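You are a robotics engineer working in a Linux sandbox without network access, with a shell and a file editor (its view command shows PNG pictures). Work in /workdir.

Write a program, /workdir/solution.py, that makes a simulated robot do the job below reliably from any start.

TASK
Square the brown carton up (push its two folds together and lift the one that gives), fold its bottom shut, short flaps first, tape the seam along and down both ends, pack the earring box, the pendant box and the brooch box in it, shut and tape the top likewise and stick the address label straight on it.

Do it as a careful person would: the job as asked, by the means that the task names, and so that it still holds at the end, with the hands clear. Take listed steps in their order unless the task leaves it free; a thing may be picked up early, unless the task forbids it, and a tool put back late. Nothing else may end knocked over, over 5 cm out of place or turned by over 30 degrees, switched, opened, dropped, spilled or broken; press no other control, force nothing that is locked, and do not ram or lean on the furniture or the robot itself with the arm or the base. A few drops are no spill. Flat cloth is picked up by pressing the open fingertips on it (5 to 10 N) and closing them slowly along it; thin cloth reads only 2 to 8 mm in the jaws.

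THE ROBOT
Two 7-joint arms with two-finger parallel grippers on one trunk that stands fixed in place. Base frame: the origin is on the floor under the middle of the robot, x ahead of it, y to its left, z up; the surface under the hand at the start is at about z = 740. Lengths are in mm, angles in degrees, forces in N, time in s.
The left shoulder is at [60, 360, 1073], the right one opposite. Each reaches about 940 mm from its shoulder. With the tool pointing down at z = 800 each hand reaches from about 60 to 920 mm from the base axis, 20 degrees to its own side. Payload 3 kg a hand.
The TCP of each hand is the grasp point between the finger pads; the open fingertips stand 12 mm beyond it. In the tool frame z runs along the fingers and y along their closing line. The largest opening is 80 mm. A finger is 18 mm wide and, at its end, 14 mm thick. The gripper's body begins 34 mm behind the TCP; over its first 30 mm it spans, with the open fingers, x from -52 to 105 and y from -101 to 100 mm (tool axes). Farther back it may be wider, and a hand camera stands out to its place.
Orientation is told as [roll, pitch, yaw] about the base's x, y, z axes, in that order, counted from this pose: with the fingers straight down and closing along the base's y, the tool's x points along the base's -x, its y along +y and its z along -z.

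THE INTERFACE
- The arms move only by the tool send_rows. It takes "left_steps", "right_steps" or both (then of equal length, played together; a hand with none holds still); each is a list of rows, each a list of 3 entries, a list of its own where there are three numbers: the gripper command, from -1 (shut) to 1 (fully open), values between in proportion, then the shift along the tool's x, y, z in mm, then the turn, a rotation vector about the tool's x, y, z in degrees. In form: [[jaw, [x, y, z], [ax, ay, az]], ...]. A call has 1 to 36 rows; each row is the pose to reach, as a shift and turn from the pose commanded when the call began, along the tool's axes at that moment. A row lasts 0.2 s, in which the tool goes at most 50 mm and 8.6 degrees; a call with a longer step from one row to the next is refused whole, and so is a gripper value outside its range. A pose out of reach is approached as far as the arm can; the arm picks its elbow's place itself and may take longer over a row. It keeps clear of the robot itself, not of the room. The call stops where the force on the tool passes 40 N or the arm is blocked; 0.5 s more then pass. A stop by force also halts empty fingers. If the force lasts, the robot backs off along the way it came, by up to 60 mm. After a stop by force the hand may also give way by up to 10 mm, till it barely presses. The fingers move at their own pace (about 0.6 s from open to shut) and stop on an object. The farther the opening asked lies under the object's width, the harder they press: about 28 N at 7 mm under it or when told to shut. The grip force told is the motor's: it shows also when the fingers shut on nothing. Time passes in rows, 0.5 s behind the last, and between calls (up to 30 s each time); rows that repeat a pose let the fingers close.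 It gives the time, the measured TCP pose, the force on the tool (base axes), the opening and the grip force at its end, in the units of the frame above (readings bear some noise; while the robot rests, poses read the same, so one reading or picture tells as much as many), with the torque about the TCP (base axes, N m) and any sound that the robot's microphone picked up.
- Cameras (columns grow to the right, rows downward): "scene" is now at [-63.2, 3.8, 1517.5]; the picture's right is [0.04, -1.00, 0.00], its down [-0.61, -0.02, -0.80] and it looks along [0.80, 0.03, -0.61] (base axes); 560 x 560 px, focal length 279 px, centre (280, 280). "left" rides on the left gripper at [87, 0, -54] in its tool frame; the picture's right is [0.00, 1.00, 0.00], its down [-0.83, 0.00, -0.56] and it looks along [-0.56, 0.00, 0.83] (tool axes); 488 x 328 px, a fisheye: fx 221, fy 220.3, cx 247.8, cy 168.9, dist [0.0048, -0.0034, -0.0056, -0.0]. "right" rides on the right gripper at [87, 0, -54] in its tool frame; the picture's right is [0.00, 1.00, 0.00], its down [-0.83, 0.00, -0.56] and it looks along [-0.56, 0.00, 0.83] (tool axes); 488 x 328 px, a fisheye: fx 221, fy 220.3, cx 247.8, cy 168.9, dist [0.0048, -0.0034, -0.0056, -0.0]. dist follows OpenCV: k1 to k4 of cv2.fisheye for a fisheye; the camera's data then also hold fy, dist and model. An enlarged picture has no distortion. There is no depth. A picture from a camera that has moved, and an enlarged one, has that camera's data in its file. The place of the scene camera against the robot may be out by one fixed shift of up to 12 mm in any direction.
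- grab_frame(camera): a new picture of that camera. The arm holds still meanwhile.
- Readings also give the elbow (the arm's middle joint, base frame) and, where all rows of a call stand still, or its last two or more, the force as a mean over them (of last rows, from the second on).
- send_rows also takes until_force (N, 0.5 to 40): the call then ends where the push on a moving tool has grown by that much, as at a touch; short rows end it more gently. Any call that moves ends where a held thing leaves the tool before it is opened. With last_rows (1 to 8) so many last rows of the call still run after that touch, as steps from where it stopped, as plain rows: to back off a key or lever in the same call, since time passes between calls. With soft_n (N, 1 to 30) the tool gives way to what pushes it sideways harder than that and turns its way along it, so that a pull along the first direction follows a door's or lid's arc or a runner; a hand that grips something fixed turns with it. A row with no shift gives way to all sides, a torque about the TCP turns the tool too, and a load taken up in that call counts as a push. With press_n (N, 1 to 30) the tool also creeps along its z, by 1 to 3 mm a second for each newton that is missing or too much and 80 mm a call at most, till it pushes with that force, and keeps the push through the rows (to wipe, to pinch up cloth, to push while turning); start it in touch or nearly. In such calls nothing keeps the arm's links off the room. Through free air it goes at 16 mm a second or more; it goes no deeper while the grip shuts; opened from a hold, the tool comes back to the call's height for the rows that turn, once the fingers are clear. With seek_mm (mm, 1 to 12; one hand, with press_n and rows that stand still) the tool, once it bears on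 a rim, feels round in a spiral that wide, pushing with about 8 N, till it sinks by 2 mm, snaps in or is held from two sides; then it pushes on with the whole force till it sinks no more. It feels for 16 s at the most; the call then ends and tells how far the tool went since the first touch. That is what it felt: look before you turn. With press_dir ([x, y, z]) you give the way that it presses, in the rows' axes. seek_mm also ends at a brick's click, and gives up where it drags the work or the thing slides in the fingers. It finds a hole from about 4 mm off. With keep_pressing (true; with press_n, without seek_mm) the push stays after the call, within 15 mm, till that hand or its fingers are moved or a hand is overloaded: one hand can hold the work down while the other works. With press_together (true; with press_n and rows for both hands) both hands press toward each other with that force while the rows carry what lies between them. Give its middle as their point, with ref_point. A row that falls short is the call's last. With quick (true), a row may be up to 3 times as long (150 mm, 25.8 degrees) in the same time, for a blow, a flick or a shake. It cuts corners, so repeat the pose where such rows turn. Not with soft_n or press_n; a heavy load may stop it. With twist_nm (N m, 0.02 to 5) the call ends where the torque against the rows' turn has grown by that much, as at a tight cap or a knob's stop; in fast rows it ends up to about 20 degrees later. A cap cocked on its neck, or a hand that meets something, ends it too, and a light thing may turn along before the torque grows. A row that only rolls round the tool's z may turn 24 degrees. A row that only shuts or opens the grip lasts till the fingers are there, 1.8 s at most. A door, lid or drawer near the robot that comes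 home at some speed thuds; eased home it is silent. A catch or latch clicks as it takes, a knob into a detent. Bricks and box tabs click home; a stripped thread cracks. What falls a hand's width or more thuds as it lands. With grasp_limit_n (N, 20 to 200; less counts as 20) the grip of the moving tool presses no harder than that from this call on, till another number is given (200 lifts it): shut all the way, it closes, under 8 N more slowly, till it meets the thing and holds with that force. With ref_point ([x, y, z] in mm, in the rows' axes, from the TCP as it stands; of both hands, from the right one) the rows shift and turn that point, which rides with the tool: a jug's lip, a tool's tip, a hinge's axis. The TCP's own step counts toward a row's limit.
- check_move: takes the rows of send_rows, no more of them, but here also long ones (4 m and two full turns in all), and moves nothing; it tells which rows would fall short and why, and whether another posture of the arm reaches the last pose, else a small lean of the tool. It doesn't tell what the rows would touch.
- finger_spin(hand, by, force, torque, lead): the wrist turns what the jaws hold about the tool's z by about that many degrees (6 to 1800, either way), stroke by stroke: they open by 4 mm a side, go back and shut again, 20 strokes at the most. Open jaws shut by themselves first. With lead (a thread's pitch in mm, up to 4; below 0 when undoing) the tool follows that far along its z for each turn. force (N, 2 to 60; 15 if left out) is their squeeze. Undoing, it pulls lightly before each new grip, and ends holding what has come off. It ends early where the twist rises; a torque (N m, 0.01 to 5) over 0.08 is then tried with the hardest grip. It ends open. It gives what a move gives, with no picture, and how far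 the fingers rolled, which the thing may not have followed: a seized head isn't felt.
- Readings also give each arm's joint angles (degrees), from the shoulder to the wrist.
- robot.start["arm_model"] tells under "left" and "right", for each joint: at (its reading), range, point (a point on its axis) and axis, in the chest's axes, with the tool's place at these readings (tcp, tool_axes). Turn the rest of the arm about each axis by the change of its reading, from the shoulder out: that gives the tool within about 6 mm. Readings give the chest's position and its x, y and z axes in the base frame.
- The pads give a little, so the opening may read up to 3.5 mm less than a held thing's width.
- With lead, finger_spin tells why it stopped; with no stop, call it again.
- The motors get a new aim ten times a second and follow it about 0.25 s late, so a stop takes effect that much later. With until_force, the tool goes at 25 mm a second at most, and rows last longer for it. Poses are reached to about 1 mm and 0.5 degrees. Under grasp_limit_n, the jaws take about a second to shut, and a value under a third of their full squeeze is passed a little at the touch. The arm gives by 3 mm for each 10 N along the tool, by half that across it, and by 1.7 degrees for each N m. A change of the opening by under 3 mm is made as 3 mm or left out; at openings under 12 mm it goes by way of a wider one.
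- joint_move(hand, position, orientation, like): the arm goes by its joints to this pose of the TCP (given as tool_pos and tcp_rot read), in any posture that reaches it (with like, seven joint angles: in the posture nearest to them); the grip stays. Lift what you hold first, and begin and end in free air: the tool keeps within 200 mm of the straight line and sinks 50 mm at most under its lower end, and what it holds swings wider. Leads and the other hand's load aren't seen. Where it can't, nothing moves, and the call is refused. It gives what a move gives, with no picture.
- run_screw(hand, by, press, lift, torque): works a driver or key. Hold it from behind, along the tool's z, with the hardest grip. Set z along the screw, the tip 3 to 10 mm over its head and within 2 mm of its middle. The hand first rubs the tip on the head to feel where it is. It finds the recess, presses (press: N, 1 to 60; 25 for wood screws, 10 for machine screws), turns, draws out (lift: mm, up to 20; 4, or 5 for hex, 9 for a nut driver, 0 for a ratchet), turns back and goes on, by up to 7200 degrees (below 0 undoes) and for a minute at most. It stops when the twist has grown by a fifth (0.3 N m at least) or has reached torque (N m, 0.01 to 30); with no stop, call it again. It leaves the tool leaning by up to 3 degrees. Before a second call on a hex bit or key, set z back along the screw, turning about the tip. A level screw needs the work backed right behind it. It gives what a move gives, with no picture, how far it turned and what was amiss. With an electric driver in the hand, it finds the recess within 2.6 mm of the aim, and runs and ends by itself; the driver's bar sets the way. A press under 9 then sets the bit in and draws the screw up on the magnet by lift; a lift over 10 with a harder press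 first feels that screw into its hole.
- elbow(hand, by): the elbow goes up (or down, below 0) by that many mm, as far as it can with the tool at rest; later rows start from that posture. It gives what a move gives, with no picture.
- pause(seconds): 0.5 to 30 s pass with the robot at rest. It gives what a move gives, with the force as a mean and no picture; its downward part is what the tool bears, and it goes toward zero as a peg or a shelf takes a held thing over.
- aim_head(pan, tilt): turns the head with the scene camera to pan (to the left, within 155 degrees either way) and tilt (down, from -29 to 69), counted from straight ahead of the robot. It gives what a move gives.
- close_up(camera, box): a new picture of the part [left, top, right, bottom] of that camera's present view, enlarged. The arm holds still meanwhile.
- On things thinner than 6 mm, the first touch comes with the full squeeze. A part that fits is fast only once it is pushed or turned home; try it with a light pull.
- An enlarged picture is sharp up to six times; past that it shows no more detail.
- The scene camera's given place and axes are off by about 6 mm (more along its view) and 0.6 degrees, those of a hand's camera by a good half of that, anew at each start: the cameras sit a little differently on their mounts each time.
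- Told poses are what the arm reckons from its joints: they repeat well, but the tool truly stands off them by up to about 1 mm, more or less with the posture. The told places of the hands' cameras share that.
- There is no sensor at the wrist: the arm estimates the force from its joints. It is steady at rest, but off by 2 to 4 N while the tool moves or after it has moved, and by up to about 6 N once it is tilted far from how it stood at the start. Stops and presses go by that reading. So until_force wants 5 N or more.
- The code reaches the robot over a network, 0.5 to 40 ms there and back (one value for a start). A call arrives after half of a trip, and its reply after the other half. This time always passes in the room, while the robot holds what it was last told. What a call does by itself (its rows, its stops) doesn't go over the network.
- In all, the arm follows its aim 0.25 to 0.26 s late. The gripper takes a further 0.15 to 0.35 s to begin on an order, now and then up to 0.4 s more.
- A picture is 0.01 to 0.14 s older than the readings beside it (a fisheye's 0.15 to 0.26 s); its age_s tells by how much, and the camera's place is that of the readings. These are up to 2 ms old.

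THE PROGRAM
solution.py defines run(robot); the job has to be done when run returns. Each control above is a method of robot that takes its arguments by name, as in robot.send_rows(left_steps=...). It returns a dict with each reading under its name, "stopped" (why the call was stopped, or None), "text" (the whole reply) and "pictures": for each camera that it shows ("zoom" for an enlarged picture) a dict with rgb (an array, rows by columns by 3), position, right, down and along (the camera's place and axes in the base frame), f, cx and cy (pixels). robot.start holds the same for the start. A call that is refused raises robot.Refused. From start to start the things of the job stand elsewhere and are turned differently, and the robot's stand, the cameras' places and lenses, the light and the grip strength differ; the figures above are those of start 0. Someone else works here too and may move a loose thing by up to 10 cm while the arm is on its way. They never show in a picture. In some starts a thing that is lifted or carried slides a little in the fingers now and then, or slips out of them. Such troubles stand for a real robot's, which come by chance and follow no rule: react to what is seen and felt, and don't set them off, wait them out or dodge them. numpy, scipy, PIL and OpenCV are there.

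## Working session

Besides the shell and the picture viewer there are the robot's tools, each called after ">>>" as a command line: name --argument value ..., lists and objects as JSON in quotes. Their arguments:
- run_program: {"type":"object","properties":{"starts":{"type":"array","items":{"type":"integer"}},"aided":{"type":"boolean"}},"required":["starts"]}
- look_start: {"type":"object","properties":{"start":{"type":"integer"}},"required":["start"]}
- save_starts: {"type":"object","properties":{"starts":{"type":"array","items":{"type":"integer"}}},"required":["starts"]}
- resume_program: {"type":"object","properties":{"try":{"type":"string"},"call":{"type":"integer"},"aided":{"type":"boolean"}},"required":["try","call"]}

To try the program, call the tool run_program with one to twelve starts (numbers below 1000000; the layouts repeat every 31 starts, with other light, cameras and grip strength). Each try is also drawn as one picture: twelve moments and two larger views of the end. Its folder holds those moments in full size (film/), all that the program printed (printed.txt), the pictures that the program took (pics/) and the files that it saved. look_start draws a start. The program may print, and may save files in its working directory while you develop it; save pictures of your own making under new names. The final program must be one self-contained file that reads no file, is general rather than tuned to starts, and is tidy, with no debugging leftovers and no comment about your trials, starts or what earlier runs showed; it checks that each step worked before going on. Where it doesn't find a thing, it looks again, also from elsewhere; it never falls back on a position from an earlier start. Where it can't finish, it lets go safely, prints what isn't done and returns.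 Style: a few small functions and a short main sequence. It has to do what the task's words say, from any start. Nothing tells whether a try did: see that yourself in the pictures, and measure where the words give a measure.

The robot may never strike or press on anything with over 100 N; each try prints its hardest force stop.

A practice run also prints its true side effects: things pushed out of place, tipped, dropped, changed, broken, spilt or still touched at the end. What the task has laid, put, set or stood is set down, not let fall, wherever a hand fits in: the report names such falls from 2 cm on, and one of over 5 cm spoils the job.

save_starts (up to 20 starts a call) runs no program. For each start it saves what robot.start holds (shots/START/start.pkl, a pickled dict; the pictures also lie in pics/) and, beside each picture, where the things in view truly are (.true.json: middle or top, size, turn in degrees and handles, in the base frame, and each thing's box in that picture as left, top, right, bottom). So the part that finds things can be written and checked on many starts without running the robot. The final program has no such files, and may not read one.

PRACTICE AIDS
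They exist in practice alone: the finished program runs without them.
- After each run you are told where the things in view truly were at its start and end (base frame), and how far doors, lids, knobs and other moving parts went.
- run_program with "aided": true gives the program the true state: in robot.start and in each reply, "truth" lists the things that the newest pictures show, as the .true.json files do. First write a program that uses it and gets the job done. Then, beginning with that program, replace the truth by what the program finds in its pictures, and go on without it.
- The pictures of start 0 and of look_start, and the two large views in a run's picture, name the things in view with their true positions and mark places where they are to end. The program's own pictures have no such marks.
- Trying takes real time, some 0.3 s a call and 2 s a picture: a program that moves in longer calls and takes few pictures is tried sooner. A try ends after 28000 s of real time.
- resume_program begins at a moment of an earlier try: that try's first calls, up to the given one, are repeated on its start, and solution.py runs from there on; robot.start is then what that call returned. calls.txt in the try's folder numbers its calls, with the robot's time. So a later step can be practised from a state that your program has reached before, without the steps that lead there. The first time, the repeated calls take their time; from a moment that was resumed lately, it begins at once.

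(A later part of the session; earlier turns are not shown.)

```bash
cd /workdir; cat dev/p0_core.py dev/p1_see.py
```

```text
import re
from collections import namedtuple
from contextlib import suppress
from functools import partial
from itertools import islice, permutations, product

import cv2
import numpy as np
from scipy.optimize import least_squares
from scipy.spatial.transform import Rotation

LEFT, RIGHT = 'left', 'right'
SIDE = {LEFT: 1, RIGHT: -1}
EX, EY, UP = np.eye(3)
DOWN = np.diag([-1., 1., -1.])      # tool axes at roll, pitch, yaw = 0
EASY_JOINTS = [0, 0, 0, 130, 0, 50, 0]
TABLE = 740.

# The carton, by its inner faces, on which its creases lie.
CARD, HALF_LENGTH, HALF_WIDTH, HALF_HEIGHT, FLAP, SLOT = 3.5, 110., 75., 50.7, 76.4, 2.75
RIM_BOTTOM_UP, RIM_UPRIGHT = 917., 843.3    # height of the upper long creases
LABEL, FEEDER_TOP = (114, 76, .4), 815.
PACKING_TILT = 23
GUN_TILT = 17       # the hand's camera then backs the handle's end, so that the gun cannot sag in the fingers
BOXES = {'earring box': (52, 52, 30), 'pendant box': (85, 52, 28), 'brooch box': (56, 45, 32)}

Pose = namedtuple('Pose', 'p R jaw')        # TCP, tool axes, opening in mm
Place = namedtuple('Place', 'O X Y')        # a point and two level axes
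Table = namedtuple('Table', 'front left')   # the x and the y of two edges
Grip = namedtuple('Grip', 'hand quarter tilt depth')     # a way to hold a box
Move = namedtuple('Move', 'act name grip to')            # of a box
Match = namedtuple('Match', 'samples pixels normals weight met lit')


class Failed(Exception):
    """A step did not work and could not be made good."""


class Stopped(Failed):
    """A move or a grip went wrong; the step may be tried again."""


def check(condition, trouble):
    if not condition:
        raise Stopped(trouble)


# ---------------------------------------------------------------- geometry

def vec(*v):
    return np.array(v, float)


def sin(deg):
    return np.sin(np.radians(deg))


def cos(deg):
    return np.cos(np.radians(deg))


def unit(v):
    return np.asarray(v, float) / np.linalg.norm(v)


def heading(deg):
    return vec(cos(deg), sin(deg), 0)


def bearing(v):
    return np.degrees(np.arctan2(v[1], v[0]))


def wrap(deg, period=360):
    return (deg + period / 2) % period - period / 2


def turn(axis, deg):
    return Rotation.from_rotvec(unit(axis) * deg, degrees=True).as_matrix()


def place(x, y, yaw, z=TABLE):
    return Place(vec(x, y, z), heading(yaw), heading(yaw + 90))


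def axes(fingers, camera):
    """Tool axes with the fingers along one way and the camera on the side of the other."""
    z = unit(fingers)
    x = unit(camera - (camera @ z) * z)
    return np.column_stack([x, np.cross(z, x), z])


def leaning(towards, deg):
    """The way of fingers that point down and by deg towards a level direction."""
    return towards * sin(deg) - UP * cos(deg)


def shifted(pose, by):
    return pose._replace(p=pose.p + by)


def swing_and_twist(hand, R):
    """Lean of the tool and bearing of its camera, counted the way round that the wrist can go."""
    axis = np.cross(-UP, R[:, 2])
    swing = axis / (np.linalg.norm(axis) + 1e-9) * np.degrees(np.arccos(np.clip(-R[2, 2], -1, 1)))
    twist = bearing(Rotation.from_rotvec(-swing, degrees=True).apply(R[:, 0]))
    return np.r_[swing, SIDE[hand] * ((SIDE[hand] * twist + 60) % 360 - 60)]


def between(hand, a, b, k):
    s = swing_and_twist(hand, a.R) * (1 - k) + swing_and_twist(hand, b.R) * k
    R = Rotation.from_rotvec(s[:3], degrees=True).as_matrix() @ axes(-UP, heading(s[3]))
    return Pose(a.p + (b.p - a.p) * k, R, a.jaw + (b.jaw - a.jaw) * k)


# -------------------------------------------------------------------- arms

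class Arms:
    """Moves the hands through poses given in the base frame."""

    def __init__(self, robot):
        self.robot = robot
        self.now = dict(robot.start)
        self.aim = {hand: self.measured(hand, self.width(hand)) for hand in SIDE}
        self.holding = dict.fromkeys(SIDE, False)
        self.source = {}        # where a hand took the thing that it carries
        self.asked = {}

    def measured(self, hand, jaw):
        R = Rotation.from_euler('xyz', self.now[hand + '_tcp_rot'], degrees=True).as_matrix() @ DOWN
        return Pose(vec(*self.now[hand + '_tool_pos']), R, jaw)

    def width(self, hand):
        return self.now[hand + '_grip_width']

    def force(self, hand):
        return vec(*self.now[hand + '_contact_force'])

    def rows(self, hand, poses):
        p0, R0, _ = self.aim[hand]
        return [[float(np.clip(jaw / 40 - 1, -1, 1)), (R0.T @ (p - p0)).tolist(),
                 Rotation.from_matrix(R0.T @ R).as_rotvec(degrees=True).tolist()] for p, R, jaw in poses]

    def sample(self, ways, speed, spin):
        """Cuts the hands' ways into rows that pass their waypoints together."""
        last, paths = dict(self.aim), {hand: [] for hand in ways}
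        for i in range(max(map(len, ways.values()))):
            goal = {hand: way[min(i, len(way) - 1)] for hand, way in ways.items()}
            need = max(max(np.linalg.norm(goal[h].p - last[h].p) / speed,
                           np.linalg.norm(swing_and_twist(h, goal[h].R) - swing_and_twist(h, last[h].R)) / spin,
                           abs(goal[h].jaw - last[h].jaw) / 25) for h in ways)
            n = max(1, int(np.ceil(need - 1e-6)))
            for hand in ways:
                paths[hand] += [between(hand, last[hand], goal[hand], k / n) for k in range(1, n + 1)]
            last = goal
        return paths

    def send(self, paths, **options):
        """Makes one call; returns why it fell short, or None."""
        try:
            reply = self.robot.send_rows(**{h + '_steps': self.rows(h, path) for h, path in paths.items()}, **options)
        except self.robot.Refused as refusal:
            reply = {**self.robot.pause(seconds=.5), 'stopped': str(refusal)}
        self.now.update(reply)
        return reply['stopped'] or next((line for line in reply['text'].split('\n') if 'out of reach' in line), None)

    def attempt(self, ways, speed=35, spin=6, **options):
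        """Takes each hand through its poses (mm and degrees a row); returns why it stopped, or None."""
        ways = {hand: [way] if isinstance(way, Pose) else list(way) for hand, way in ways.items()}
        paths = self.sample(ways, speed, spin)
        while any(paths.values()):
            part = {hand: path[:36] for hand, path in paths.items()}
            stopped = self.send(part, **options)
            for hand, path in part.items():
                self.aim[hand] = self.measured(hand, path[-1].jaw) if stopped else path[-1]
            done = 36
            if stopped:
                # Card that slides out from between parted fingers was never held: go on.
                parted = re.search(r'row (\d+) \((left|right) hand\): the held thing left', stopped)
                if not parted or self.holding[parted[2]]:
                    return stopped
                done = int(parted[1]) - 1
            paths = {hand: path[done:] for hand, path in paths.items()}
        return None

    def move(self, ways, speed=35, spin=6, **options):
        stopped = self.attempt(ways, speed, spin, **options)
        if stopped:
            raise Stopped('a move was stopped: ' + stopped)

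    def shift(self, hand, by, speed=20):
        self.move({hand: shifted(self.aim[hand], by)}, speed)

    def grip(self, hand, jaw):
        """Sets the opening and returns what it reads then."""
        self.aim[hand] = self.aim[hand]._replace(jaw=jaw)
        self.holding[hand] = False
        self.source.pop(hand, None)
        self.attempt({hand: [self.aim[hand]] * 4})
        self.holding[hand] = self.now[hand + '_gripper_force'] > 3
        return self.width(hand)

    def route(self, hand, goal, height):
        """Up to a height, across, and down to the goal."""
        return [shifted(pose, UP * max(0, height - pose.p[2])) for pose in (self.aim[hand], goal)] + [goal]

    def travel(self, goals, height):
        self.move({hand: self.route(hand, goal, height) for hand, goal in goals.items()})

    def reaches(self, hand, way):
        """Whether the parked hand can go this way."""
        key = hand, np.round([np.vstack([pose.p, pose.R * 100]) for pose in way]).tobytes()
        if key not in self.asked:
            path = self.sample({hand: way}, 70, 16)[hand]
            rows = self.rows(hand, path[::-int(np.ceil(len(path) / 36))][::-1])
            self.asked[key] = 'every row is in reach' in self.robot.check_move(**{hand + '_steps': rows})['text']
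        return self.asked[key]

    def park(self, *hands):
        """Clear of the work and of the head's view of it, with the elbows up."""
        goals = {hand: Pose(vec(480, SIDE[hand] * 500, 1040), DOWN, 80) for hand in hands or SIDE}
        stopped = self.attempt({hand: self.route(hand, goal, 1000) for hand, goal in goals.items()})
        check(not stopped or 'out of reach' in stopped, f'a move was stopped: {stopped}')
        for hand, goal in goals.items():
            twisted = np.abs(np.subtract(self.now[hand + '_joint angles'], EASY_JOINTS)).max() > 45
            if twisted or np.linalg.norm(self.measured(hand, 80).p - goal.p) > 2.5:
                self.now.update(self.robot.joint_move(hand=hand, position=goal.p.tolist(),
                                                      orientation=[0, 0, 0], like=EASY_JOINTS))
                self.aim[hand] = self.measured(hand, 80) if self.now['stopped'] else goal


# ------------------------------------------------------------------ shapes

def block(centre, half, R=np.eye(3)):
    """A cuboid as one array: its three axes, its middle and its half sizes."""
    return np.vstack([np.transpose(R), centre, half])


def moved(blocks, R, to):
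    blocks = np.array(blocks)
    blocks[:, :4] = blocks[:, :4] @ R.T
    blocks[:, 3] += to
    return blocks


def within(blocks, points):
    """Each point in the axes of each block."""
    return np.einsum('bij,pbj->pbi', blocks[:, :3], points[:, None] - blocks[:, 3])


def distance(blocks, points):
    """From each point to each block, below 0 inside."""
    beyond = np.abs(within(blocks, points)) - blocks[:, 4]
    return np.linalg.norm(np.maximum(beyond, 0), axis=2) + np.minimum(beyond.max(axis=2), 0)


def hidden(blocks, points, eye):
    """Whether a block stands between each point and the eye."""
    start = within(blocks, points)
    way = within(blocks, eye[None]) - start + 1e-9
    ends = (np.multiply.outer([-1, 1], blocks[:, 4] - .2)[:, None] - start) / way
    enter, leave = ends.min(axis=0).max(axis=2), ends.max(axis=0).min(axis=2)
    return ((enter < leave) & (leave > 0) & (enter < 1)).any(axis=1)


def edge_samples(blocks, step):
    """Points on the free edges: the block's number, then in its axes the place, the edge's way and two faces."""
    samples, eye = [], np.eye(3)
    for n, half in enumerate(blocks[:, 4]):
        for k in np.flatnonzero(half > 10):
            spots = np.linspace(-1, 1, max(3, int(2 * half[k] / step))) * (1 - 4 / half[k])
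            samples += [[[n] * 3, np.roll([t, a, b], k) * half, eye[k], eye[k - 2] * a, eye[k - 1] * b]
                        for a, b, t in product((-1, 1), (-1, 1), spots)]
    samples = np.array(samples)
    return samples[(distance(blocks, on_blocks(blocks, samples)[0]) < .8).sum(axis=1) == 1]


def on_blocks(blocks, samples):
    """The samples' places, ways and faces in the base frame."""
    own = blocks[samples[:, 0, 0].astype(int)]
    points, *ways = np.einsum('pki,pij->kpj', samples[:, 1:], own[:, :3])
    return points + own[:, 3], *ways


def sleeve(angle, upper, lower):
    """Walls and flaps of the carton about its middle, the seam along x and the flaps' angles from open."""
    side = heading(angle) * 2 * HALF_WIDTH
    corners = [vec(-HALF_LENGTH, -HALF_WIDTH, 0), vec(HALF_LENGTH, -HALF_WIDTH, 0)]
    corners += [corners[1] + side, corners[0] + side, corners[0]]
    blocks = []
    for n, (p, q) in enumerate(zip(corners, corners[1:])):
        along, half = unit(q - p), np.linalg.norm(q - p) / 2
        out, height = np.cross(along, UP), HALF_HEIGHT - 3.9 * (n % 2)
        middle = (p + q + out * CARD) / 2
        blocks.append(block(middle, (half, CARD / 2, height), np.c_[along, out, UP]))
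        for end, fold in ((UP, upper[n]), (-UP, lower)):
            way = end * cos(fold) - out * sin(fold)
            blocks.append(block(middle + end * height + way * FLAP / 2, (half - SLOT, CARD / 2, FLAP / 2),
                                np.c_[along, np.cross(way, along), way]))
    return blocks


def lying_shape(x, y, yaw, angle=2):
    O, X, Y = place(x, y, yaw)
    return moved(sleeve(angle, [0] * 4, 0), np.c_[X, UP, -Y], O + UP * (HALF_WIDTH + CARD))


def standing_shape(rim, x, y, yaw, skew, *flaps):
    """With how far it is out of square, and the angles of its four upper flaps unless they are shut."""
    blocks = sleeve(90 - skew, flaps or [90] * 4, 0 if rim == RIM_BOTTOM_UP else 90)
    return moved(blocks, turn(UP, yaw), vec(x, y, rim - HALF_HEIGHT) - heading(yaw) * HALF_WIDTH * sin(skew))


def carton_shape(carton, angles):
    (x, y, z), yaw = carton.O, bearing(carton.X)
    return lying_shape(x, y, yaw, *angles) if z == TABLE else standing_shape(z, x, y, yaw, 0, *angles)


def cuboid_shape(size, top, x, y, yaw):
    return block(vec(x, y, top - size[2] / 2), np.divide(size, 2), turn(UP, yaw))[None]


def box_form(name):
    """The box's shape as a function of its x, y and yaw."""
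    return partial(cuboid_shape, BOXES[name], TABLE + BOXES[name][2])


def hand_shape(pose):
    fingers = [block((0, s * (pose.jaw / 2 + half), z), (9, half, length))
               for s in (-1, 1) for half, z, length in ((7, -2, 14), (12, -25, 9))]
    body = [block((0, 0, -49), (22, 101, 15)), block((0, 0, -82), (31, 101, 18)),
            block((-41, 0, -61), (11, 25, 19)), block((62, 0, -66), (43, 14, 18)), block((0, 0, -180), (48, 48, 80))]
    return moved(fingers + body, pose.R, pose.p)


# ----------------------------------------------------------------- cameras

class View:
    """A picture, with the error of its camera's mount (mm and degrees, in the mount's axes)."""

    def __init__(self, picture, error, hand=None):
        self.picture, self.error, self.maps = picture, error, {}
        self.eye = vec(*picture['position'])
        self.mount = hand.R if hand else np.eye(3)
        self.screen = hand_shape(hand)[:5] + np.outer([0, 0, 0, 0, 1], [2, 2, 2]) if hand else None
        self.rgb = picture['rgb'].astype(np.float32)
        tone = cv2.GaussianBlur(np.log(self.rgb + 20), (0, 0), .9)
        self.slopes = [cv2.Sobel(tone, cv2.CV_32F, 1 - k, k) / 8 for k in (0, 1)]

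    def project(self, points, error=None):
        error, pic = self.error if error is None else error, self.picture
        twist = Rotation.from_rotvec(self.mount @ error[3:], degrees=True).as_matrix()
        seen = (points - self.eye - self.mount @ error[:3]) @ twist @ np.c_[pic['right'], pic['down'], pic['along']]
        off = np.hypot(seen[..., 0], seen[..., 1]) + 1e-9
< truncated lines 355-414 >
...ndex] * change
            blocks = shape(*tried)
            samples, _, normals, lit = self.visible(blocks, edge_samples(blocks, 14))
            pixels = self.project(on_blocks(blocks, samples)[0] + grid[:, None]).round().astype(int)
            u, v = np.clip(pixels, 0, np.subtract(self.rgb.shape[1::-1], 1)).transpose(2, 0, 1)
            way = np.round(bearing(normals.T) / 15).astype(int) % 24
            strength = np.maximum(maps[way, v, u] * (lit >= 0), maps[way - 12, v, u] * (lit <= 0))
            score = (strength - .3) @ (1 + abs(lit))
            if score.max() > best[0]:
                best = score.max(), np.r_[tried[:2] + grid[score.argmax(), :2], tried[2:]]
        return best[1]

    def match(self, blocks, reach):
        """Pairs each visible edge sample with the likeliest edge of the picture within reach mm."""
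        samples, pixels, normals, lit = self.visible(blocks, edge_samples(blocks, 7))
        if not len(samples):
            return Match(samples, pixels, normals, lit, lit, lit)
        span = max(2., reach * self.scale(blocks[0, 3]))
        offsets = np.arange(-span, span + .1, .25)
        line = pixels[:, None] + normals[:, None] * offsets[:, None]
        tangents = (normals[:, ::-1] * [1, -1])[:, None]
        strength = np.mean([self.edge_strength(line + tangents * k, normals, lit) for k in (-2, 0, 2)], axis=0)
        strength = cv2.GaussianBlur(strength, (7, 1), 0)
        peaks = np.zeros_like(strength)
        peaks[:, 1:-1] = strength[:, 1:-1] * (strength[:, 1:-1] >= np.maximum(strength[:, :-2], strength[:, 2:]))
        pick = np.arange(len(samples)), (peaks * np.exp(-(offsets / span) ** 2)).argmax(axis=1)
        off = offsets[pick[1]] / span
        return Match(samples, line[pick], normals, peaks[pick] * (1 + abs(lit)) / np.sqrt(1 + (2.5 * off) ** 2),
                     (peaks[pick] > .25) & (abs(off) < .7), lit != 0)


def refine(shape, pose, views, errors=(), tops=1):
    """Fits a shape's pose, and the given camera errors, to the views' edges.

    Also gives the share of edges that are met, in which those of lit tops count tops times.
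    """
    n, first = len(pose), np.concatenate([pose, *errors])
    usual = np.r_[pose, np.zeros(6 * len(errors))]
    spread = np.r_[[20, 20, 10], [6] * (n - 3), [6, 6, 6, .4, .4, .4] * len(errors)]

    def unpack(values):
        for k, error in enumerate(errors):
            error[:] = values[n + 6 * k:n + 6 * k + 6]
        return shape(*values[:n])

    def misses(values):
        blocks = unpack(values)
        return np.concatenate([(values - usual) / spread] + [
            ((view.project(on_blocks(blocks, m.samples)[0]) - m.pixels) * m.normals).sum(axis=1) * m.weight / 2
            for view, m in zip(views, matches)])
    values = first
    for reach in (8, 8, 6, 4, 3, 2, 2):
        matches = [view.match(unpack(values), reach) for view in views]
        values = least_squares(misses, values, x_scale=spread, max_nfev=3).x
    unpack(values)
    met, worth = np.hstack([(m.met, np.where(m.lit, tops, 1)) for m in matches])
    return values[:n], met @ worth / max(worth.sum(), 20 * tops)


def tint(rgb):
    """Red over green and green over blue, which shade does not change."""
    return -np.diff(np.log(rgb + 2), axis=-1)


def peaks(image, count, least):
    """The highest places of an image, at least 30 pixels apart."""
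    image, least = image.copy(), max(least, image.max() / 3)
    for _ in range(count):
        peak = np.unravel_index(image.argmax(), image.shape)
        if image[peak] > least:
            yield np.array(peak, float)
        cv2.circle(image, (int(peak[1]), int(peak[0])), 30, -9, -1)


# ------------------------------------------------------------------ seeing

class Eyes:
    """Finds things with the three cameras. The arms are parked when a search begins."""

    def __init__(self, arms):
        self.arms, self.robot = arms, arms.robot
        self.errors = {camera: np.zeros(6) for camera in ('scene', LEFT, RIGHT)}
        self.wide = View(self.robot.start['pictures']['scene'], self.errors['scene'])
        self.table = None
        self.feeder = np.empty((0, 5, 3))

    def head(self, point, radius):
        half = radius * self.wide.scale(point)
        middle = np.clip(self.wide.project(point), half, len(self.wide.rgb) - half - 1)
        box = np.r_[middle - half, middle + half].round().astype(int).tolist()
        return View(self.robot.close_up(camera='scene', box=box)['pictures']['zoom'], self.errors['scene'])

    def hand(self, hand):
        self.arms.now.update(self.robot.pause(seconds=.5))
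        picture = self.robot.grab_frame(camera=hand)['pictures'][hand]
        return View(picture, self.errors[hand], self.arms.measured(hand, self.arms.width(hand)))

    def looks(self, point, radius):
        """Views of a place: from the head, then from a free hand above it."""
        yield self.head(point, radius)
        hand = LEFT if point[1] > -100 or self.arms.holding[RIGHT] else RIGHT
        for x, y in ((540, 30), (620, 150)):
            if not self.arms.holding[hand]:
                self.arms.travel({hand: Pose(vec(x, point[1] + SIDE[hand] * y, 1060), DOWN, 80)}, 1040)
                view = self.hand(hand)
                self.arms.park(hand)
                yield view

    def calibrate(self, flat):
        """Finds the errors of the cameras' mounts from several views of the flat carton."""
        x, y, _ = flat.O + flat.X * 75
        stations = {RIGHT: [(x - 60, y, 970, 180, 0), (x, y - 80, 970, -90, 0), (x - 30, y + 60, 930, 110, 0)],
                    LEFT: [(x - 130, max(y + 130, -90), 990, 180, 15), (x - 60, max(y + 200, -70), 970, 100, 20)]}
        views = []
        for hand, stops in stations.items():
            for *p, camera, lean in stops:
                self.arms.travel({hand: Pose(vec(*p), axes(leaning(-EY, lean), heading(camera)), 80)}, 970)
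                views.append(self.hand(hand))
            self.arms.park(hand)
        views.append(self.head(vec(x, y, TABLE), 270))
        for error in self.errors.values():
            error[:] = 0
        seen = [view.search(lying_shape, vec(*flat.O[:2], bearing(flat.X)), 40, 2, (-2, 0, 2)) for view in views]
        pose = np.median(seen[:-1], axis=0)
        self.errors['scene'][:2] = pose[:2] - seen[-1][:2]
        pose, share = refine(lying_shape, pose, views, self.errors.values())
        return share > .75 and np.ptp(seen[:-1], axis=0).max() < 25

    def lying(self, guess, last):
        """The carton on its front wall and the angle of its short walls, which was last."""
        for view in self.looks(guess.O + guess.X * 60 + UP * 40, 330):
            for reach, turns, angles in ((20, range(-4, 5, 2), range(2, 100, 3)), (150, range(-39, 40, 3), last)):
                pose = view.search(lying_shape, vec(*guess.O[:2], bearing(guess.X), 0), 20, 3, angles)
                pose = view.search(lying_shape, pose, reach, 2, turns)
                pose, share = refine(lying_shape, view.search(lying_shape, pose, 6, 3, range(-4, 5)), [view])
                if share > .6:
                    return place(*pose[:3]), pose[3:]
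        raise Failed('the lying carton is not to be seen')

    def standing(self, guess, flaps):
        """The standing carton and the angles of its upper flaps, which are expected near flaps."""
        shape = partial(standing_shape, guess.O[2])
        for view in self.looks(guess.O - UP * 40, 230):
            for reach, turns, swing in ((20, range(-6, 7, 2), 20), (120, range(-90, 91, 4), 90)):
                pose = view.search(shape, vec(*guess.O[:2], bearing(guess.X), 0, *flaps), reach, 2, turns)
                for k in range(4, len(pose)):
                    pose = view.search(shape, pose, 0, k, [a for a in range(-swing, swing + 1, 5) if pose[k] + a < 105])
                fits = [refine(shape, view.search(shape, pose, 10, 2, [change]), [view]) for change in (-3, 0, 3)]
                pose, share = max(fits, key=lambda fit: fit[1])
                if share > .55:
                    return place(*pose[:3], guess.O[2]), pose[4:]
        raise Failed('the standing carton is not to be seen')

    def taped(self, carton):
        """Whether tape covers the whole seam and goes at least 30 mm down the near end."""
        O, X, Y = carton
        view = self.head(O - UP * 40, 230)

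        def covered(start, way, distances):
            line = start + UP * 2 + np.outer(distances, way)
            redness = tint(view.colours(line + np.multiply.outer([-60, -9, 9, 60], Y)[:, None])).sum(axis=2)
            return np.mean(redness[1:3].min(axis=0) - redness[[0, 3]].mean(axis=0) > .3) > .9
        return covered(O, X, range(-100, 101, 5)) and covered(O - X * (HALF_LENGTH + CARD), -UP, range(10, 34, 2))

    def find_table(self):
        """The near and the left edge of the table."""
        plan = self.head(vec(680, 150, TABLE), 400).plan(TABLE, (470, -50), (450, 570))
        tone = np.log(cv2.GaussianBlur(plan, (0, 0), 1.5) + 20)
        front = 4 + int(np.quantile((tone[8:200, :220] - tone[:192, :220]).mean(axis=2), .25, axis=1).argmax())
        steps = np.quantile(np.linalg.norm(tone[front:, 208:] - tone[front:, 200:-8], axis=2), .15, axis=0)
        self.table = Table(470 + front, 154 + int(np.argmax(steps > steps.max() / 2)))

    def paleness(self, view, top, corner):
        """The table from above at that height, 1 where something is lighter and less brown than the wood."""
        size = 450, self.table.left + 262
        wood = view.plan(TABLE, corner + (20, 280), (320, size[1] - 280)).reshape(-1, 3)
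        wood = np.median(wood[wood.any(axis=1)], axis=0)
        plan = cv2.GaussianBlur(view.plan(top, corner, size), (0, 0), 1.5)
        pale = (plan[..., 1] > 1.15 * wood[1]) & (tint(plan).sum(axis=2) < tint(wood).sum() - .15)
        pale[:, -1] = False
        return cv2.morphologyEx(pale.astype(np.float32), cv2.MORPH_TOPHAT, np.ones((1, 150)))   # drops the wide placard

    def pale_things(self, view, shapes, top, side, turns):
        """The x, y and yaw of named shapes, about side mm wide, told apart by how their edges fit the pale patches."""
        corner, fits, found = vec(self.table.front, -280), [], {}
        pale = self.paleness(view, top, corner)
        inner, outer = (cv2.blur(pale, (k, k), borderType=cv2.BORDER_CONSTANT)[:360] for k in (side * 2 // 3, side * 3))
        for peak, (name, shape) in product(peaks(inner - outer, 7, .2), shapes.items()):
            pose, share = refine(shape, view.search(shape, vec(*corner + peak, 0), 20, 2, turns), [view], tops=3)
            if top == FEEDER_TOP or not hidden(self.feeder, vec(*pose[:2], top)[None], view.eye)[0]:
                colour = view.read(inner, (pose[:2] - corner)[None, None, ::-1])[0, 0]
                fits.append((share * min(1, 2 * colour), name, pose))
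        for share, name, pose in sorted(fits, key=lambda fit: -fit[0]):
            if share > .7 and name not in found and all(np.hypot(*(pose - at)[:2]) > 42 for at in found.values()):
                found[name] = pose
        return found

    def boxes(self, names):
        """The x, y and yaw of each named box on the table."""
        shapes, found = {name: box_form(name) for name in names}, {}
        for view in self.looks(vec(720, 100, TABLE), 360):
            found = {**self.pale_things(view, shapes, TABLE + 30, 52, range(0, 180, 6)), **found}
            if len(found) == len(names):
                return {name: found[name] for name in names}
        raise Failed('not to be seen: ' + ', '.join(name for name in names if name not in found))

    def box_below(self, hand, name, guess):
        """A box as the hand that is about to take it sees it."""
        view, shape = self.hand(hand), box_form(name)
        pose, share = refine(shape, view.search(shape, guess, 12, 2, range(-8, 9, 2)), [view], tops=3)
        check(share > .66, f'the {name} is no longer where it was')
        return pose

    def label(self):
        """The label on its feeder, X pointing away from the end that overhangs."""
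        shapes = {'label': partial(cuboid_shape, LABEL, FEEDER_TOP)}
        for view in self.looks(vec(820, 120, FEEDER_TOP), 280):
            for pose in self.pale_things(view, shapes, FEEDER_TOP, 90, range(-48, 49, 4)).values():
                self.feeder = feeder_shape(place(*pose, FEEDER_TOP))
                return place(*pose, FEEDER_TOP)
        raise Failed('the label is not to be seen')

    def label_on(self, carton):
        """The label on the carton's left flap, or None."""
        middle = carton.O + carton.Y * 35 + UP * 2
        view, shape = self.head(middle, 150), partial(cuboid_shape, LABEL, middle[2])
        pose = view.search(shape, vec(*middle[:2], bearing(carton.X)), 40, 2, range(-30, 31, 2))
        pose, share = refine(shape, pose, [view])
        return place(*pose, middle[2]) if share > .75 else None

    def gun_below(self):
        """From the right hand: where to take the lying tape gun, X pointing to its roller, or None."""
        view, corner, parts = self.hand(RIGHT), vec(480, -800), {}
        for part, z in (('handle', 785), ('hub', 798)):
            r, g, b = view.plan(z, corner, (540, 650)).transpose(2, 0, 1)
            red = ((r > 1.7 * g) & (r - g > 3 * abs(g - b)) & (r > 50)).astype(np.uint8)
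            count, numbers = cv2.connectedComponents(cv2.morphologyEx(red, cv2.MORPH_OPEN, np.ones((5, 5))))
            for blob in sorted((np.argwhere(numbers == k) + corner for k in range(1, count)), key=len):
                if len(blob) > 600:
                    spread, ways = np.linalg.eigh(np.cov(blob.T))
                    if (spread[1] > 5 * spread[0]) == (part == 'handle'):
                        parts[part] = vec(*blob.mean(axis=0), 0), vec(*ways[:, 1], 0)
        if len(parts) < 2:
            return None
        (middle, along), (hub, _) = parts['handle'], parts['hub']
        along *= np.sign((hub - middle) @ along)
        ahead, aside = (hub - middle) @ along, np.cross(along, hub - middle)[2]
        if not (90 < ahead < 150 and 10 < aside < 40):      # as it would be with the gun upside down
            return None
        return Place(middle + along * (ahead - 60) + UP * 769, along, np.cross(UP, along))

    def gun(self):
        """The tape gun; the right hand ends above it."""
        for x, y in ((680, -550), (640, -450), (640, -650), (760, -500), (760, -380)):
            self.arms.travel({RIGHT: Pose(vec(x, y, 1020), DOWN, 52)}, 1020)
            gun = self.gun_below()
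            for _ in range(4 if gun else 0):
                self.arms.move({RIGHT: Pose(vec(min(gun.O[0] + 20, 760), gun.O[1], 970), axes(-UP, -gun.X), 52)})
                last, gun = gun, self.gun_below()
                if not gun:
                    break
                if np.linalg.norm(gun.O - last.O) < 15:
                    return gun
        raise Failed('the tape gun is not to be seen')
```

```bash
cd /workdir; cat dev/p2_do.py
```

```text
# ---------------------------------------------------------------- squaring

def drag_flat(arms, flat, goal, spots):
    """Slides the flat carton, towards the robot first, under the fingertips of each hand at its spot along it."""
    def pressing(at, hand, up=0):
        height, lean = (16.5, 10) if hand == LEFT else (19.5, 0)
        return Pose(at.O + at.X * spots[hand] + UP * (height + up), axes(leaning(at.X, lean), at.X), 60)
    arms.travel({hand: pressing(flat, hand, 20) for hand in spots}, 900)
    arms.move({hand: pressing(flat, hand) for hand in spots}, 4)
    nearer = flat._replace(O=vec(goal.O[0], *flat.O[1:]))
    arms.move({hand: [pressing(nearer, hand), pressing(goal, hand)] for hand in spots}, 10, 2)
    arms.move({hand: pressing(goal, hand, 20) for hand in spots}, 5)


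def raise_fold(arms, flat):
    """Pushes the two folds together and lifts the right one, which gives."""
    O, X, Y = flat

    def hands(angle, push):
        lean = np.clip(angle - 20, 0, 42)
        R = axes(leaning(X, lean), X)
        left = O + X * (push - HALF_LENGTH) + UP * (1.5 + lean * .155) - R @ vec(9, 0, 12)
        right = (O + X * (HALF_LENGTH + 9 - push + 2 * HALF_WIDTH * cos(angle) + CARD * sin(angle))
                 + UP * (14 + 2 * HALF_WIDTH * max(0, sin(angle) - .035)))
        return Pose(left, R, 80), Pose(right, axes(-UP, X), 80)
    left, right = hands(0, -8)
    arms.travel({LEFT: shifted(left, UP * 30), RIGHT: shifted(right, UP * 30)}, 900)
    arms.move({LEFT: left, RIGHT: right}, 10)
    arms.move(both([hands(0, 13)] * 3), 4)
    arms.move(both(hands(a, np.interp(a, [8, 20, 40, 80], [13, 7, 3, 2])) for a in range(4, 77, 4)), 6)
    arms.move({RIGHT: [hands(a, -1)[1] for a in range(68, 19, -8)]}, 10)
    arms.move({RIGHT: shifted(arms.aim[RIGHT], X * 15 + UP * 10), LEFT: shifted(arms.aim[LEFT], UP * 15 - X * 8)}, 10)


def break_creases(arms, flat, rest):
    """Bends the walls past square, so that they spring back less."""
    O, X, Y = flat

    def stop(angle, push=2):
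        lean = np.clip(angle - 22, 20, 58)
        R = axes(leaning(X, lean), X)
        height = 2 + max(18 * sin(lean), 61 * sin(lean) - 46 * cos(lean) + 5)
        wall = ((height - CARD) * cos(angle) - CARD) / sin(angle) - HALF_LENGTH
        return Pose(O + X * (wall + push) + UP * height - R @ vec(9, 0, 12), R, 80)

    def straddle(angle, press):
        """A fingertip on either side of the fold; they part as it opens, or it would wedge itself in."""
        lean, seat, jaw = min(50, 90 - angle / 2), max(angle, 45), np.interp(angle, [35, 86], [16, 36])
        fold = O + X * HALF_LENGTH + UP * CARD + (X * cos(angle) + UP * sin(angle)) * (2 * HALF_WIDTH - press)
        lower = fold + UP * (CARD - jaw * sin(lean)) + X * (CARD + (CARD - jaw * sin(lean)) * cos(seat)) / sin(seat)
        fingers = leaning(-X, lean)
        return Pose(lower + (UP * sin(lean) - X * cos(lean)) * jaw / 2 - fingers * 12, axes(fingers, -Y), jaw)
    grip = straddle(rest, 0)
    arms.travel({RIGHT: shifted(grip, X * 25 + UP * 50), LEFT: shifted(stop(rest), UP * 20 - X * 8)}, 0)
    arms.move({RIGHT: [shifted(grip, X * 20), grip], LEFT: stop(rest, 0)}, 10)
    arms.move(both((stop(a, 4), straddle(a, np.interp(a, [30, 80], [1, 3]))) for a in range(30, 81, 10)), 8, 4)
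    arms.move({LEFT: stop(86), RIGHT: straddle(86, 4)}, 4)
    press = 4
    for _ in range(3):      # the table's friction takes over from the left hand
        press += np.clip((24 - arms.force(RIGHT)[2]) / 3, -3, 4)
        arms.move({RIGHT: straddle(86, press)}, 3)
    arms.shift(LEFT, (UP - X) * 30, 10)
    arms.shift(LEFT, UP * 130 - X * 150, 35)
    for a in (95, 105, 115, 125, 135):
        arms.move({RIGHT: straddle(a, np.interp(a, [95, 135], [press, 2]))}, 8, 4)
    arms.move({RIGHT: [straddle(a, -2) for a in range(125, 74, -10)]}, 10, 4)
    arms.shift(RIGHT, (X + UP * .7) * 45, 10)


def both(pairs):
    """Pairs of left and right poses as ways for the two hands."""
    return dict(zip((LEFT, RIGHT), zip(*pairs)))


def palms(left, right, across, slant=0):
    """Level hands whose fingertips touch two points from either side; across runs from left to right."""
    towards_robot = np.cross(across, UP)
    turns = [axes(way * cos(slant) - towards_robot * sin(slant), towards_robot) for way in (across, -across)]
    return [Pose(point - R @ vec(9 * (slant > 0), 0, 12), R, 16) for point, R in zip((left, right), turns)]


def roll_over(arms, across, middle, lift, goal):
    """Lifts what the hands squeeze, turns its near side up and sets its middle down at goal."""
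    held = arms.aim[LEFT], arms.aim[RIGHT]

    def carried(angle, at, gap=0):
        Q = turn(across, -angle)
        return [Pose(at + Q @ (p - middle - R[:, 2] * gap), Q @ R, jaw) for p, R, jaw in held]
    top, over = middle + UP * lift, vec(goal[0], goal[1], middle[2] + lift)
    arms.move(both([carried(0, top)] + [carried(90 * k, top + (over - top) * k) for k in np.arange(1, 19) / 18]), 12)
    arms.move(both([carried(90, goal + UP * 8)]), 12)
    arms.move(both([carried(90, goal), carried(90, goal, 12)]), 3)
    arms.move(both([carried(90, goal, 40)]), 12)


def stand_up(arms, flat, rest, goal):
    """Squeezes the lying sleeve square and stands it on its top flaps."""
    O, X, Y = flat

    def squeeze(angle, push):
        wall, out = X * cos(angle) + UP * sin(angle), X * sin(angle) - UP * cos(angle)
        left = O + UP * CARD - X * (HALF_LENGTH - push) + wall * 97 - out * CARD - UP * 21.5
        right = O + UP * CARD + X * (HALF_LENGTH - push) + wall * 143 + out * CARD - UP * 21.5
        return palms(left + UP * 43, right, X)
    left, right = squeeze(rest, -35)
    arms.travel({LEFT: left, RIGHT: right}, 930)
    arms.move(both([squeeze(rest, -5)]), 15)
    arms.move(both([squeeze(rest, 1)] + [squeeze(a, 2) for a in np.linspace(rest, 90, 5)[1:]] + [squeeze(90, 8)]), 4)
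    roll_over(arms, X, O + UP * (CARD + HALF_WIDTH), 85, vec(*goal, RIM_BOTTOM_UP - HALF_HEIGHT + 1))


def flip(arms, carton):
    """Turns the carton from bottom up to upright, in two quarter turns by its long walls."""
    O, X, Y = carton
    end, wall = HALF_LENGTH + CARD, HALF_WIDTH + CARD
    middle = vec(O[0], O[1], RIM_BOTTOM_UP - HALF_HEIGHT)
    on_end = vec(O[0] + 35, O[1], TABLE + end)
    upright = vec(O[0], O[1], RIM_UPRIGHT - HALF_HEIGHT)
    for start, grip, lift, goal in ((middle, middle, 65, on_end), (on_end, on_end - X * 30 + UP * 10, 40, upright)):
        def squeeze(push):
            return palms(grip + Y * (wall - push), grip - Y * (wall - push), -Y, 20)
        arms.travel(dict(zip((LEFT, RIGHT), squeeze(-35))), 900)
        arms.move(both([squeeze(-5)]), 15)
        arms.move(both([squeeze(7)]), 3)
        roll_over(arms, -Y, start, lift, goal + UP * .5)


# ------------------------------------------------------------------- flaps

def folding(crease, inwards, camera, angle, radius, lean, jaw, finger=1):
    """The pose in which the leading (1) or trailing (-1) fingertip holds a flap at an angle from upright."""
    fingers = leaning(inwards, lean)
    closing = inwards * cos(lean) + UP * sin(lean)
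    outer = UP * sin(angle) - inwards * cos(angle)
    tip = crease + radius * (inwards * sin(angle) + UP * cos(angle)) + outer * (CARD + 6.75 * abs(closing @ outer))
    return Pose(tip - closing * finger * (jaw / 2 + 6.75) - fingers * 12, axes(fingers, camera), jaw)


def fold_short_flaps(arms, carton, furthest=174):
    """Both at once, far past level, from where they spring back to level. The seam lies across the table."""
    O, X, Y = carton

    def hands(angle):
        return [folding(O + end * HALF_LENGTH - UP * 3.9, -end, -Y, angle, 38, min(45, (190 - angle) * .7), 64)
                for end in (-X, X)]
    left, right = hands(-25)
    arms.travel({LEFT: shifted(left, UP * 40 - X * 45), RIGHT: shifted(right, UP * 40 + X * 45)}, O[2] + 110)
    arms.move(both([(left, right)]), 20)
    arms.move(both(hands(a) for a in [*range(0, 161, 10), furthest, furthest]), 5, 4)
    arms.move(both(hands(a) for a in range(150, 69, -20)), 6, 4)
    arms.move({LEFT: shifted(arms.aim[LEFT], UP * 80 - X * 50), RIGHT: shifted(arms.aim[RIGHT], UP * 80 + X * 50)})


def spread_long_flaps(arms, carton):
    """Bends both long flaps outwards, to let a hand in. The seam points ahead."""
    O, X, Y = carton

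    def hands(angle):
        return [folding(O + side * (HALF_WIDTH + CARD), side, -X, angle, 56, -35, 56, -1) for side in (Y, -Y)]
    left, right = hands(-8)
    arms.travel({LEFT: shifted(left, UP * 45), RIGHT: shifted(right, UP * 45)}, O[2] + 130)
    arms.move(both([(left, right)]), 12)
    arms.move(both(hands(a) for a in range(0, 101, 10)), 6)
    arms.move({hand: shifted(arms.aim[hand], UP * 110) for hand in SIDE}, 12)


def fold_long_flaps(arms, carton, spread):
    """Both at once, to level; they spring back half way. The seam points ahead."""
    O, X, Y = carton

    def hands(angle):
        return [folding(O + side * HALF_WIDTH + X * 15, -side, -X, angle, 45, 48, 70) for side in (Y, -Y)]
    left, right = hands(-spread - 22)
    arms.travel({LEFT: shifted(left, (UP + Y) * 45), RIGHT: shifted(right, (UP - Y) * 45)}, O[2] + 110)
    arms.move(both([(left, right)]), 15)
    arms.move(both(hands(a) for a in [*np.arange(-spread, 91, 10), 98]), 6)
    arms.move(both(hands(a) for a in (75, 55, 35)), 10)
    arms.move({LEFT: shifted(arms.aim[LEFT], (UP + Y) * 45), RIGHT: shifted(arms.aim[RIGHT], (UP - Y) * 45)})


def swivel(arms, carton, flaps, goal):
    """Pinches the flap that is to face left and slides the carton to goal."""
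    sides = [-carton.Y, carton.X, carton.Y, -carton.X]
    across = int(abs(goal.X[1]) > .7)
    n = max((across, across + 2), key=lambda n: sides[n] @ heading(135))
    along = -leaning(sides[n], .65 * flaps[n])
    crease = carton.O + sides[n] * ((HALF_WIDTH, HALF_LENGTH)[across] + CARD / 2) - UP * 3.9 * across
    pinch = Pose(crease + along * 66, axes(-along, np.cross(sides[n], UP)), 72)
    arms.travel({LEFT: shifted(pinch, along * 45)}, carton.O[2] + 120)
    arms.move({LEFT: pinch}, 12)
    check(1 < arms.grip(LEFT, 0) < 6, 'the flap is not between the fingers')
    angle, way = wrap(bearing(-goal.X if across else goal.Y) - bearing(sides[n])), []
    for k in np.arange(1, 25) / 24:
        Q, middle = turn(UP, angle * k), carton.O + (goal.O - carton.O) * k
        way.append(Pose(middle + Q @ (pinch.p - carton.O) + UP * min(1, 12 * (1 - k)), Q @ pinch.R, 0))
    arms.move({LEFT: way}, 10)
    arms.grip(LEFT, pinch.jaw)
    arms.shift(LEFT, Q @ along * 45)


# ---------------------------------------------------- taking, putting down

def take(arms, hand, pose, jaw, width, beside=0):
    """Goes down beside a pose, then to it, and shuts the fingers to jaw on a thing of that width."""
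    arms.move({hand: shifted(pose, beside + UP * 35)}, 20)
    arms.move({hand: [shifted(pose, beside), pose]}, 5, until_force=10)
    check(abs(arms.grip(hand, jaw) - width) < 4 and arms.holding[hand], 'the fingers hold nothing of the right width')
    arms.source[hand] = pose
    arms.shift(hand, UP * 15, 8)


def put_down(arms, hand, pose, height):
    shut = pose._replace(jaw=arms.aim[hand].jaw)
    arms.move({hand: arms.route(hand, shifted(shut, UP * 25), height)}, 25)
    arms.attempt({hand: shifted(shut, UP * .5)}, 5, until_force=10)
    arms.grip(hand, pose.jaw)
    arms.shift(hand, UP * 70)


# ------------------------------------------------------------------ taping

def on_gun(gun, back=0):
    return Pose(gun.O - gun.X * back, axes(leaning(gun.X, GUN_TILT), -gun.X), 44)


def slide_gun(arms, gun, by):
    """Draws the lying gun nearer, or pushes it back, by the end of its handle."""
    take(arms, RIGHT, on_gun(gun, 100), 0, 22)
    put_down(arms, RIGHT, on_gun(gun, 100 + by), 0)


def holding_gun(roller, handle, side):
    """The right hand's pose for the place of the gun's roller, the way of its handle and the side of its roll."""
    fingers = np.cross(handle, side) * cos(GUN_TILT - 1) - handle * sin(GUN_TILT - 1)
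    return Pose(roller + handle * 169 + side * 36, axes(fingers, handle), 0)


def gun_at(carton, x, z, tilt, y=0):
    """With the roller x along the seam and z over the shut flaps."""
    O, X, Y = carton
    handle = UP * cos(tilt) - X * sin(tilt)
    return holding_gun(O + X * x + Y * y + UP * (z + 2), handle, np.cross(Y, handle))


def bring_gun(arms, carton):
    """Stands the gun up close above the table, where a fall does no harm, and takes it behind the carton."""
    O, X, Y = carton

    def low(x, y, yaw, rise):
        ahead = X * cos(yaw) + Y * sin(yaw)
        return holding_gun(vec(*O[:2], TABLE + 50) + X * x + Y * y, UP * sin(rise) - ahead * cos(rise), np.cross(UP, ahead))
    arms.move({RIGHT: [low(160, -385, -35, 22), low(110, -370, -60, 60), low(140, -130, -90, 85)]}, 35)
    arms.move({RIGHT: gun_at(carton, 134, -41, -1)}, 30)


def hold_long_flaps(arms, carton):
    """The left fingers get astride both long flaps and press them down."""
    O, X, Y = carton

    def astride(angle, press=0):
        return Pose(O - X * 80 + UP * (12 + CARD + 60 * cos(angle) - press), axes(-UP, -X),
                    min(80, 2 * (HALF_WIDTH - 60 * sin(angle) + CARD * cos(angle))))
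    arms.travel({LEFT: astride(30, -25)}, O[2] + 110)
    arms.move({LEFT: [astride(a) for a in range(30, 91, 4)] + [astride(90, 10)]}, 5)
    check(arms.force(LEFT)[2] < 26, 'the long flaps do not go down')


def tape_seam(arms, carton):
    """Up the far end, along the seam and down the near end, while the left hand holds the flaps down."""
    O, X, Y = carton

    def gun(*at):
        return gun_at(carton, *at)
    arms.move({RIGHT: gun(113, -40, -1)}, 4)
    arms.move({RIGHT: gun(104, 2, -1)}, 4)
    arms.move({RIGHT: [gun(107, 22, -1), gun(102, 22, 1), gun(98, 14, 3), gun(90, 11, 3), gun(40, 11, 3)]}, 4, 3)
    check(arms.width(RIGHT) < 25, 'the roller is caught at the far edge')
    arms.shift(LEFT, UP * 30, 6)
    arms.shift(LEFT, Y * 170 + UP * 20, 35)
    arms.move({RIGHT: [gun(10, 10, 12), gun(-100, 10, 12), gun(-105, 9, 35)]}, 6, 5)
    R = axes(leaning(-Y, 30), Y)
    hold = Pose(O + X * 30 + Y * 45 + UP * 2 - R @ vec(-9, 0, 12), R, 80)
    arms.move({LEFT: [shifted(hold, UP * 50), shifted(hold, UP * 8)]}, 20)
    arms.move({LEFT: shifted(hold, -UP * 6)}, 4)
    arms.move({RIGHT: [gun(-112, 10, 45), gun(-120, 9, 55), gun(-127, 3, 62), gun(-129, -5, 66), gun(-127, -11, 72)]}, 4, 3)
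    arms.move({RIGHT: gun(-121, -11, 74)}, 4, 3)
    arms.move({RIGHT: gun(-118, -35, 74)}, 4, 3)
    arms.move({RIGHT: [gun(-118, -35, 60), gun(-112, -35, 38)]}, 4, 3)
    arms.move({RIGHT: gun(-150, -37, 38)}, 4)
    arms.move({RIGHT: gun(-150, 0, 15, -150), LEFT: shifted(hold, UP * 50)}, 15)


# --------------------------------------------------------------- labelling

def pinching(tip, along, slope, jaw):
    """Fingers one above the other that point along a level way and slope down to tip."""
    fingers = leaning(along, 90 - slope)
    return Pose(tip - fingers * 12, axes(fingers, np.cross(UP, along)), jaw)


def take_label(arms, label):
    """Pinches the end that overhangs the feeder and peels the label off."""
    tip = label.O - label.X * 42

    def at(back, up, jaw):
        return pinching(tip - label.X * back + UP * up, label.X, 42, jaw)
    arms.travel({LEFT: at(40, 50, 34)}, 960)
    arms.move({LEFT: [at(30, 8, 34), at(0, 2, 34)]}, 8)
    arms.attempt({LEFT: [at(0, 2 + k, 34 - 4.25 * k) for k in range(1, 9)]})     # it may come off with a jerk
    arms.grip(LEFT, 0)
    arms.move({LEFT: [at(2, 30, 0), at(12, 55, 0), at(35, 100, 0)]}, 5)


def lay_label(arms, carton):
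    """Sets the label's free end on the left flap and lays the rest down, while the right hand holds the carton."""
    O, X, Y = carton
    end = O + UP * 2 + X * 57 + Y * 33

    def at(rise, slope, above=0, jaw=0):
        return pinching(end + (UP * sin(rise) - X * cos(rise)) * 98 + UP * above, X, slope, jaw)
    hold = Pose(O + X * 70 - Y * 45 + UP * 4 - leaning(Y, 30) * 12, axes(leaning(Y, 30), X), 0)
    arms.travel({LEFT: at(42, 30, 25), RIGHT: shifted(hold, UP * 15)}, 1000)
    arms.move({RIGHT: shifted(hold, -UP * 6)}, 4)
    arms.move({LEFT: [at(42, 30), at(30, 30), at(18, 38), at(9, 45)]}, 5, 3)
    arms.holding[LEFT] = False
    arms.move({LEFT: at(9, 45, 5, 14)}, 1)
    arms.shift(LEFT, -X * 40, 3)
    arms.move({hand: shifted(arms.aim[hand], UP * 60) for hand in SIDE}, 10)


def dab_label(arms, label):
    """Presses the label on all over with the right fingertips."""
    def at(x, up, jaw):
        return Pose(label.O + label.X * x + UP * (12 + up), axes(-UP, -label.X), jaw)
    arms.travel({RIGHT: at(46, 15, 0)}, 950)
    for jaw, way in ((0, 1), (22, -1), (44, 1)):
        arms.move({RIGHT: [at(x * way, up, jaw) for x in np.linspace(46, -46, 6) for up in (6, -5, -5, -5, 6)]}, 8)
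    arms.shift(RIGHT, UP * 50)
```

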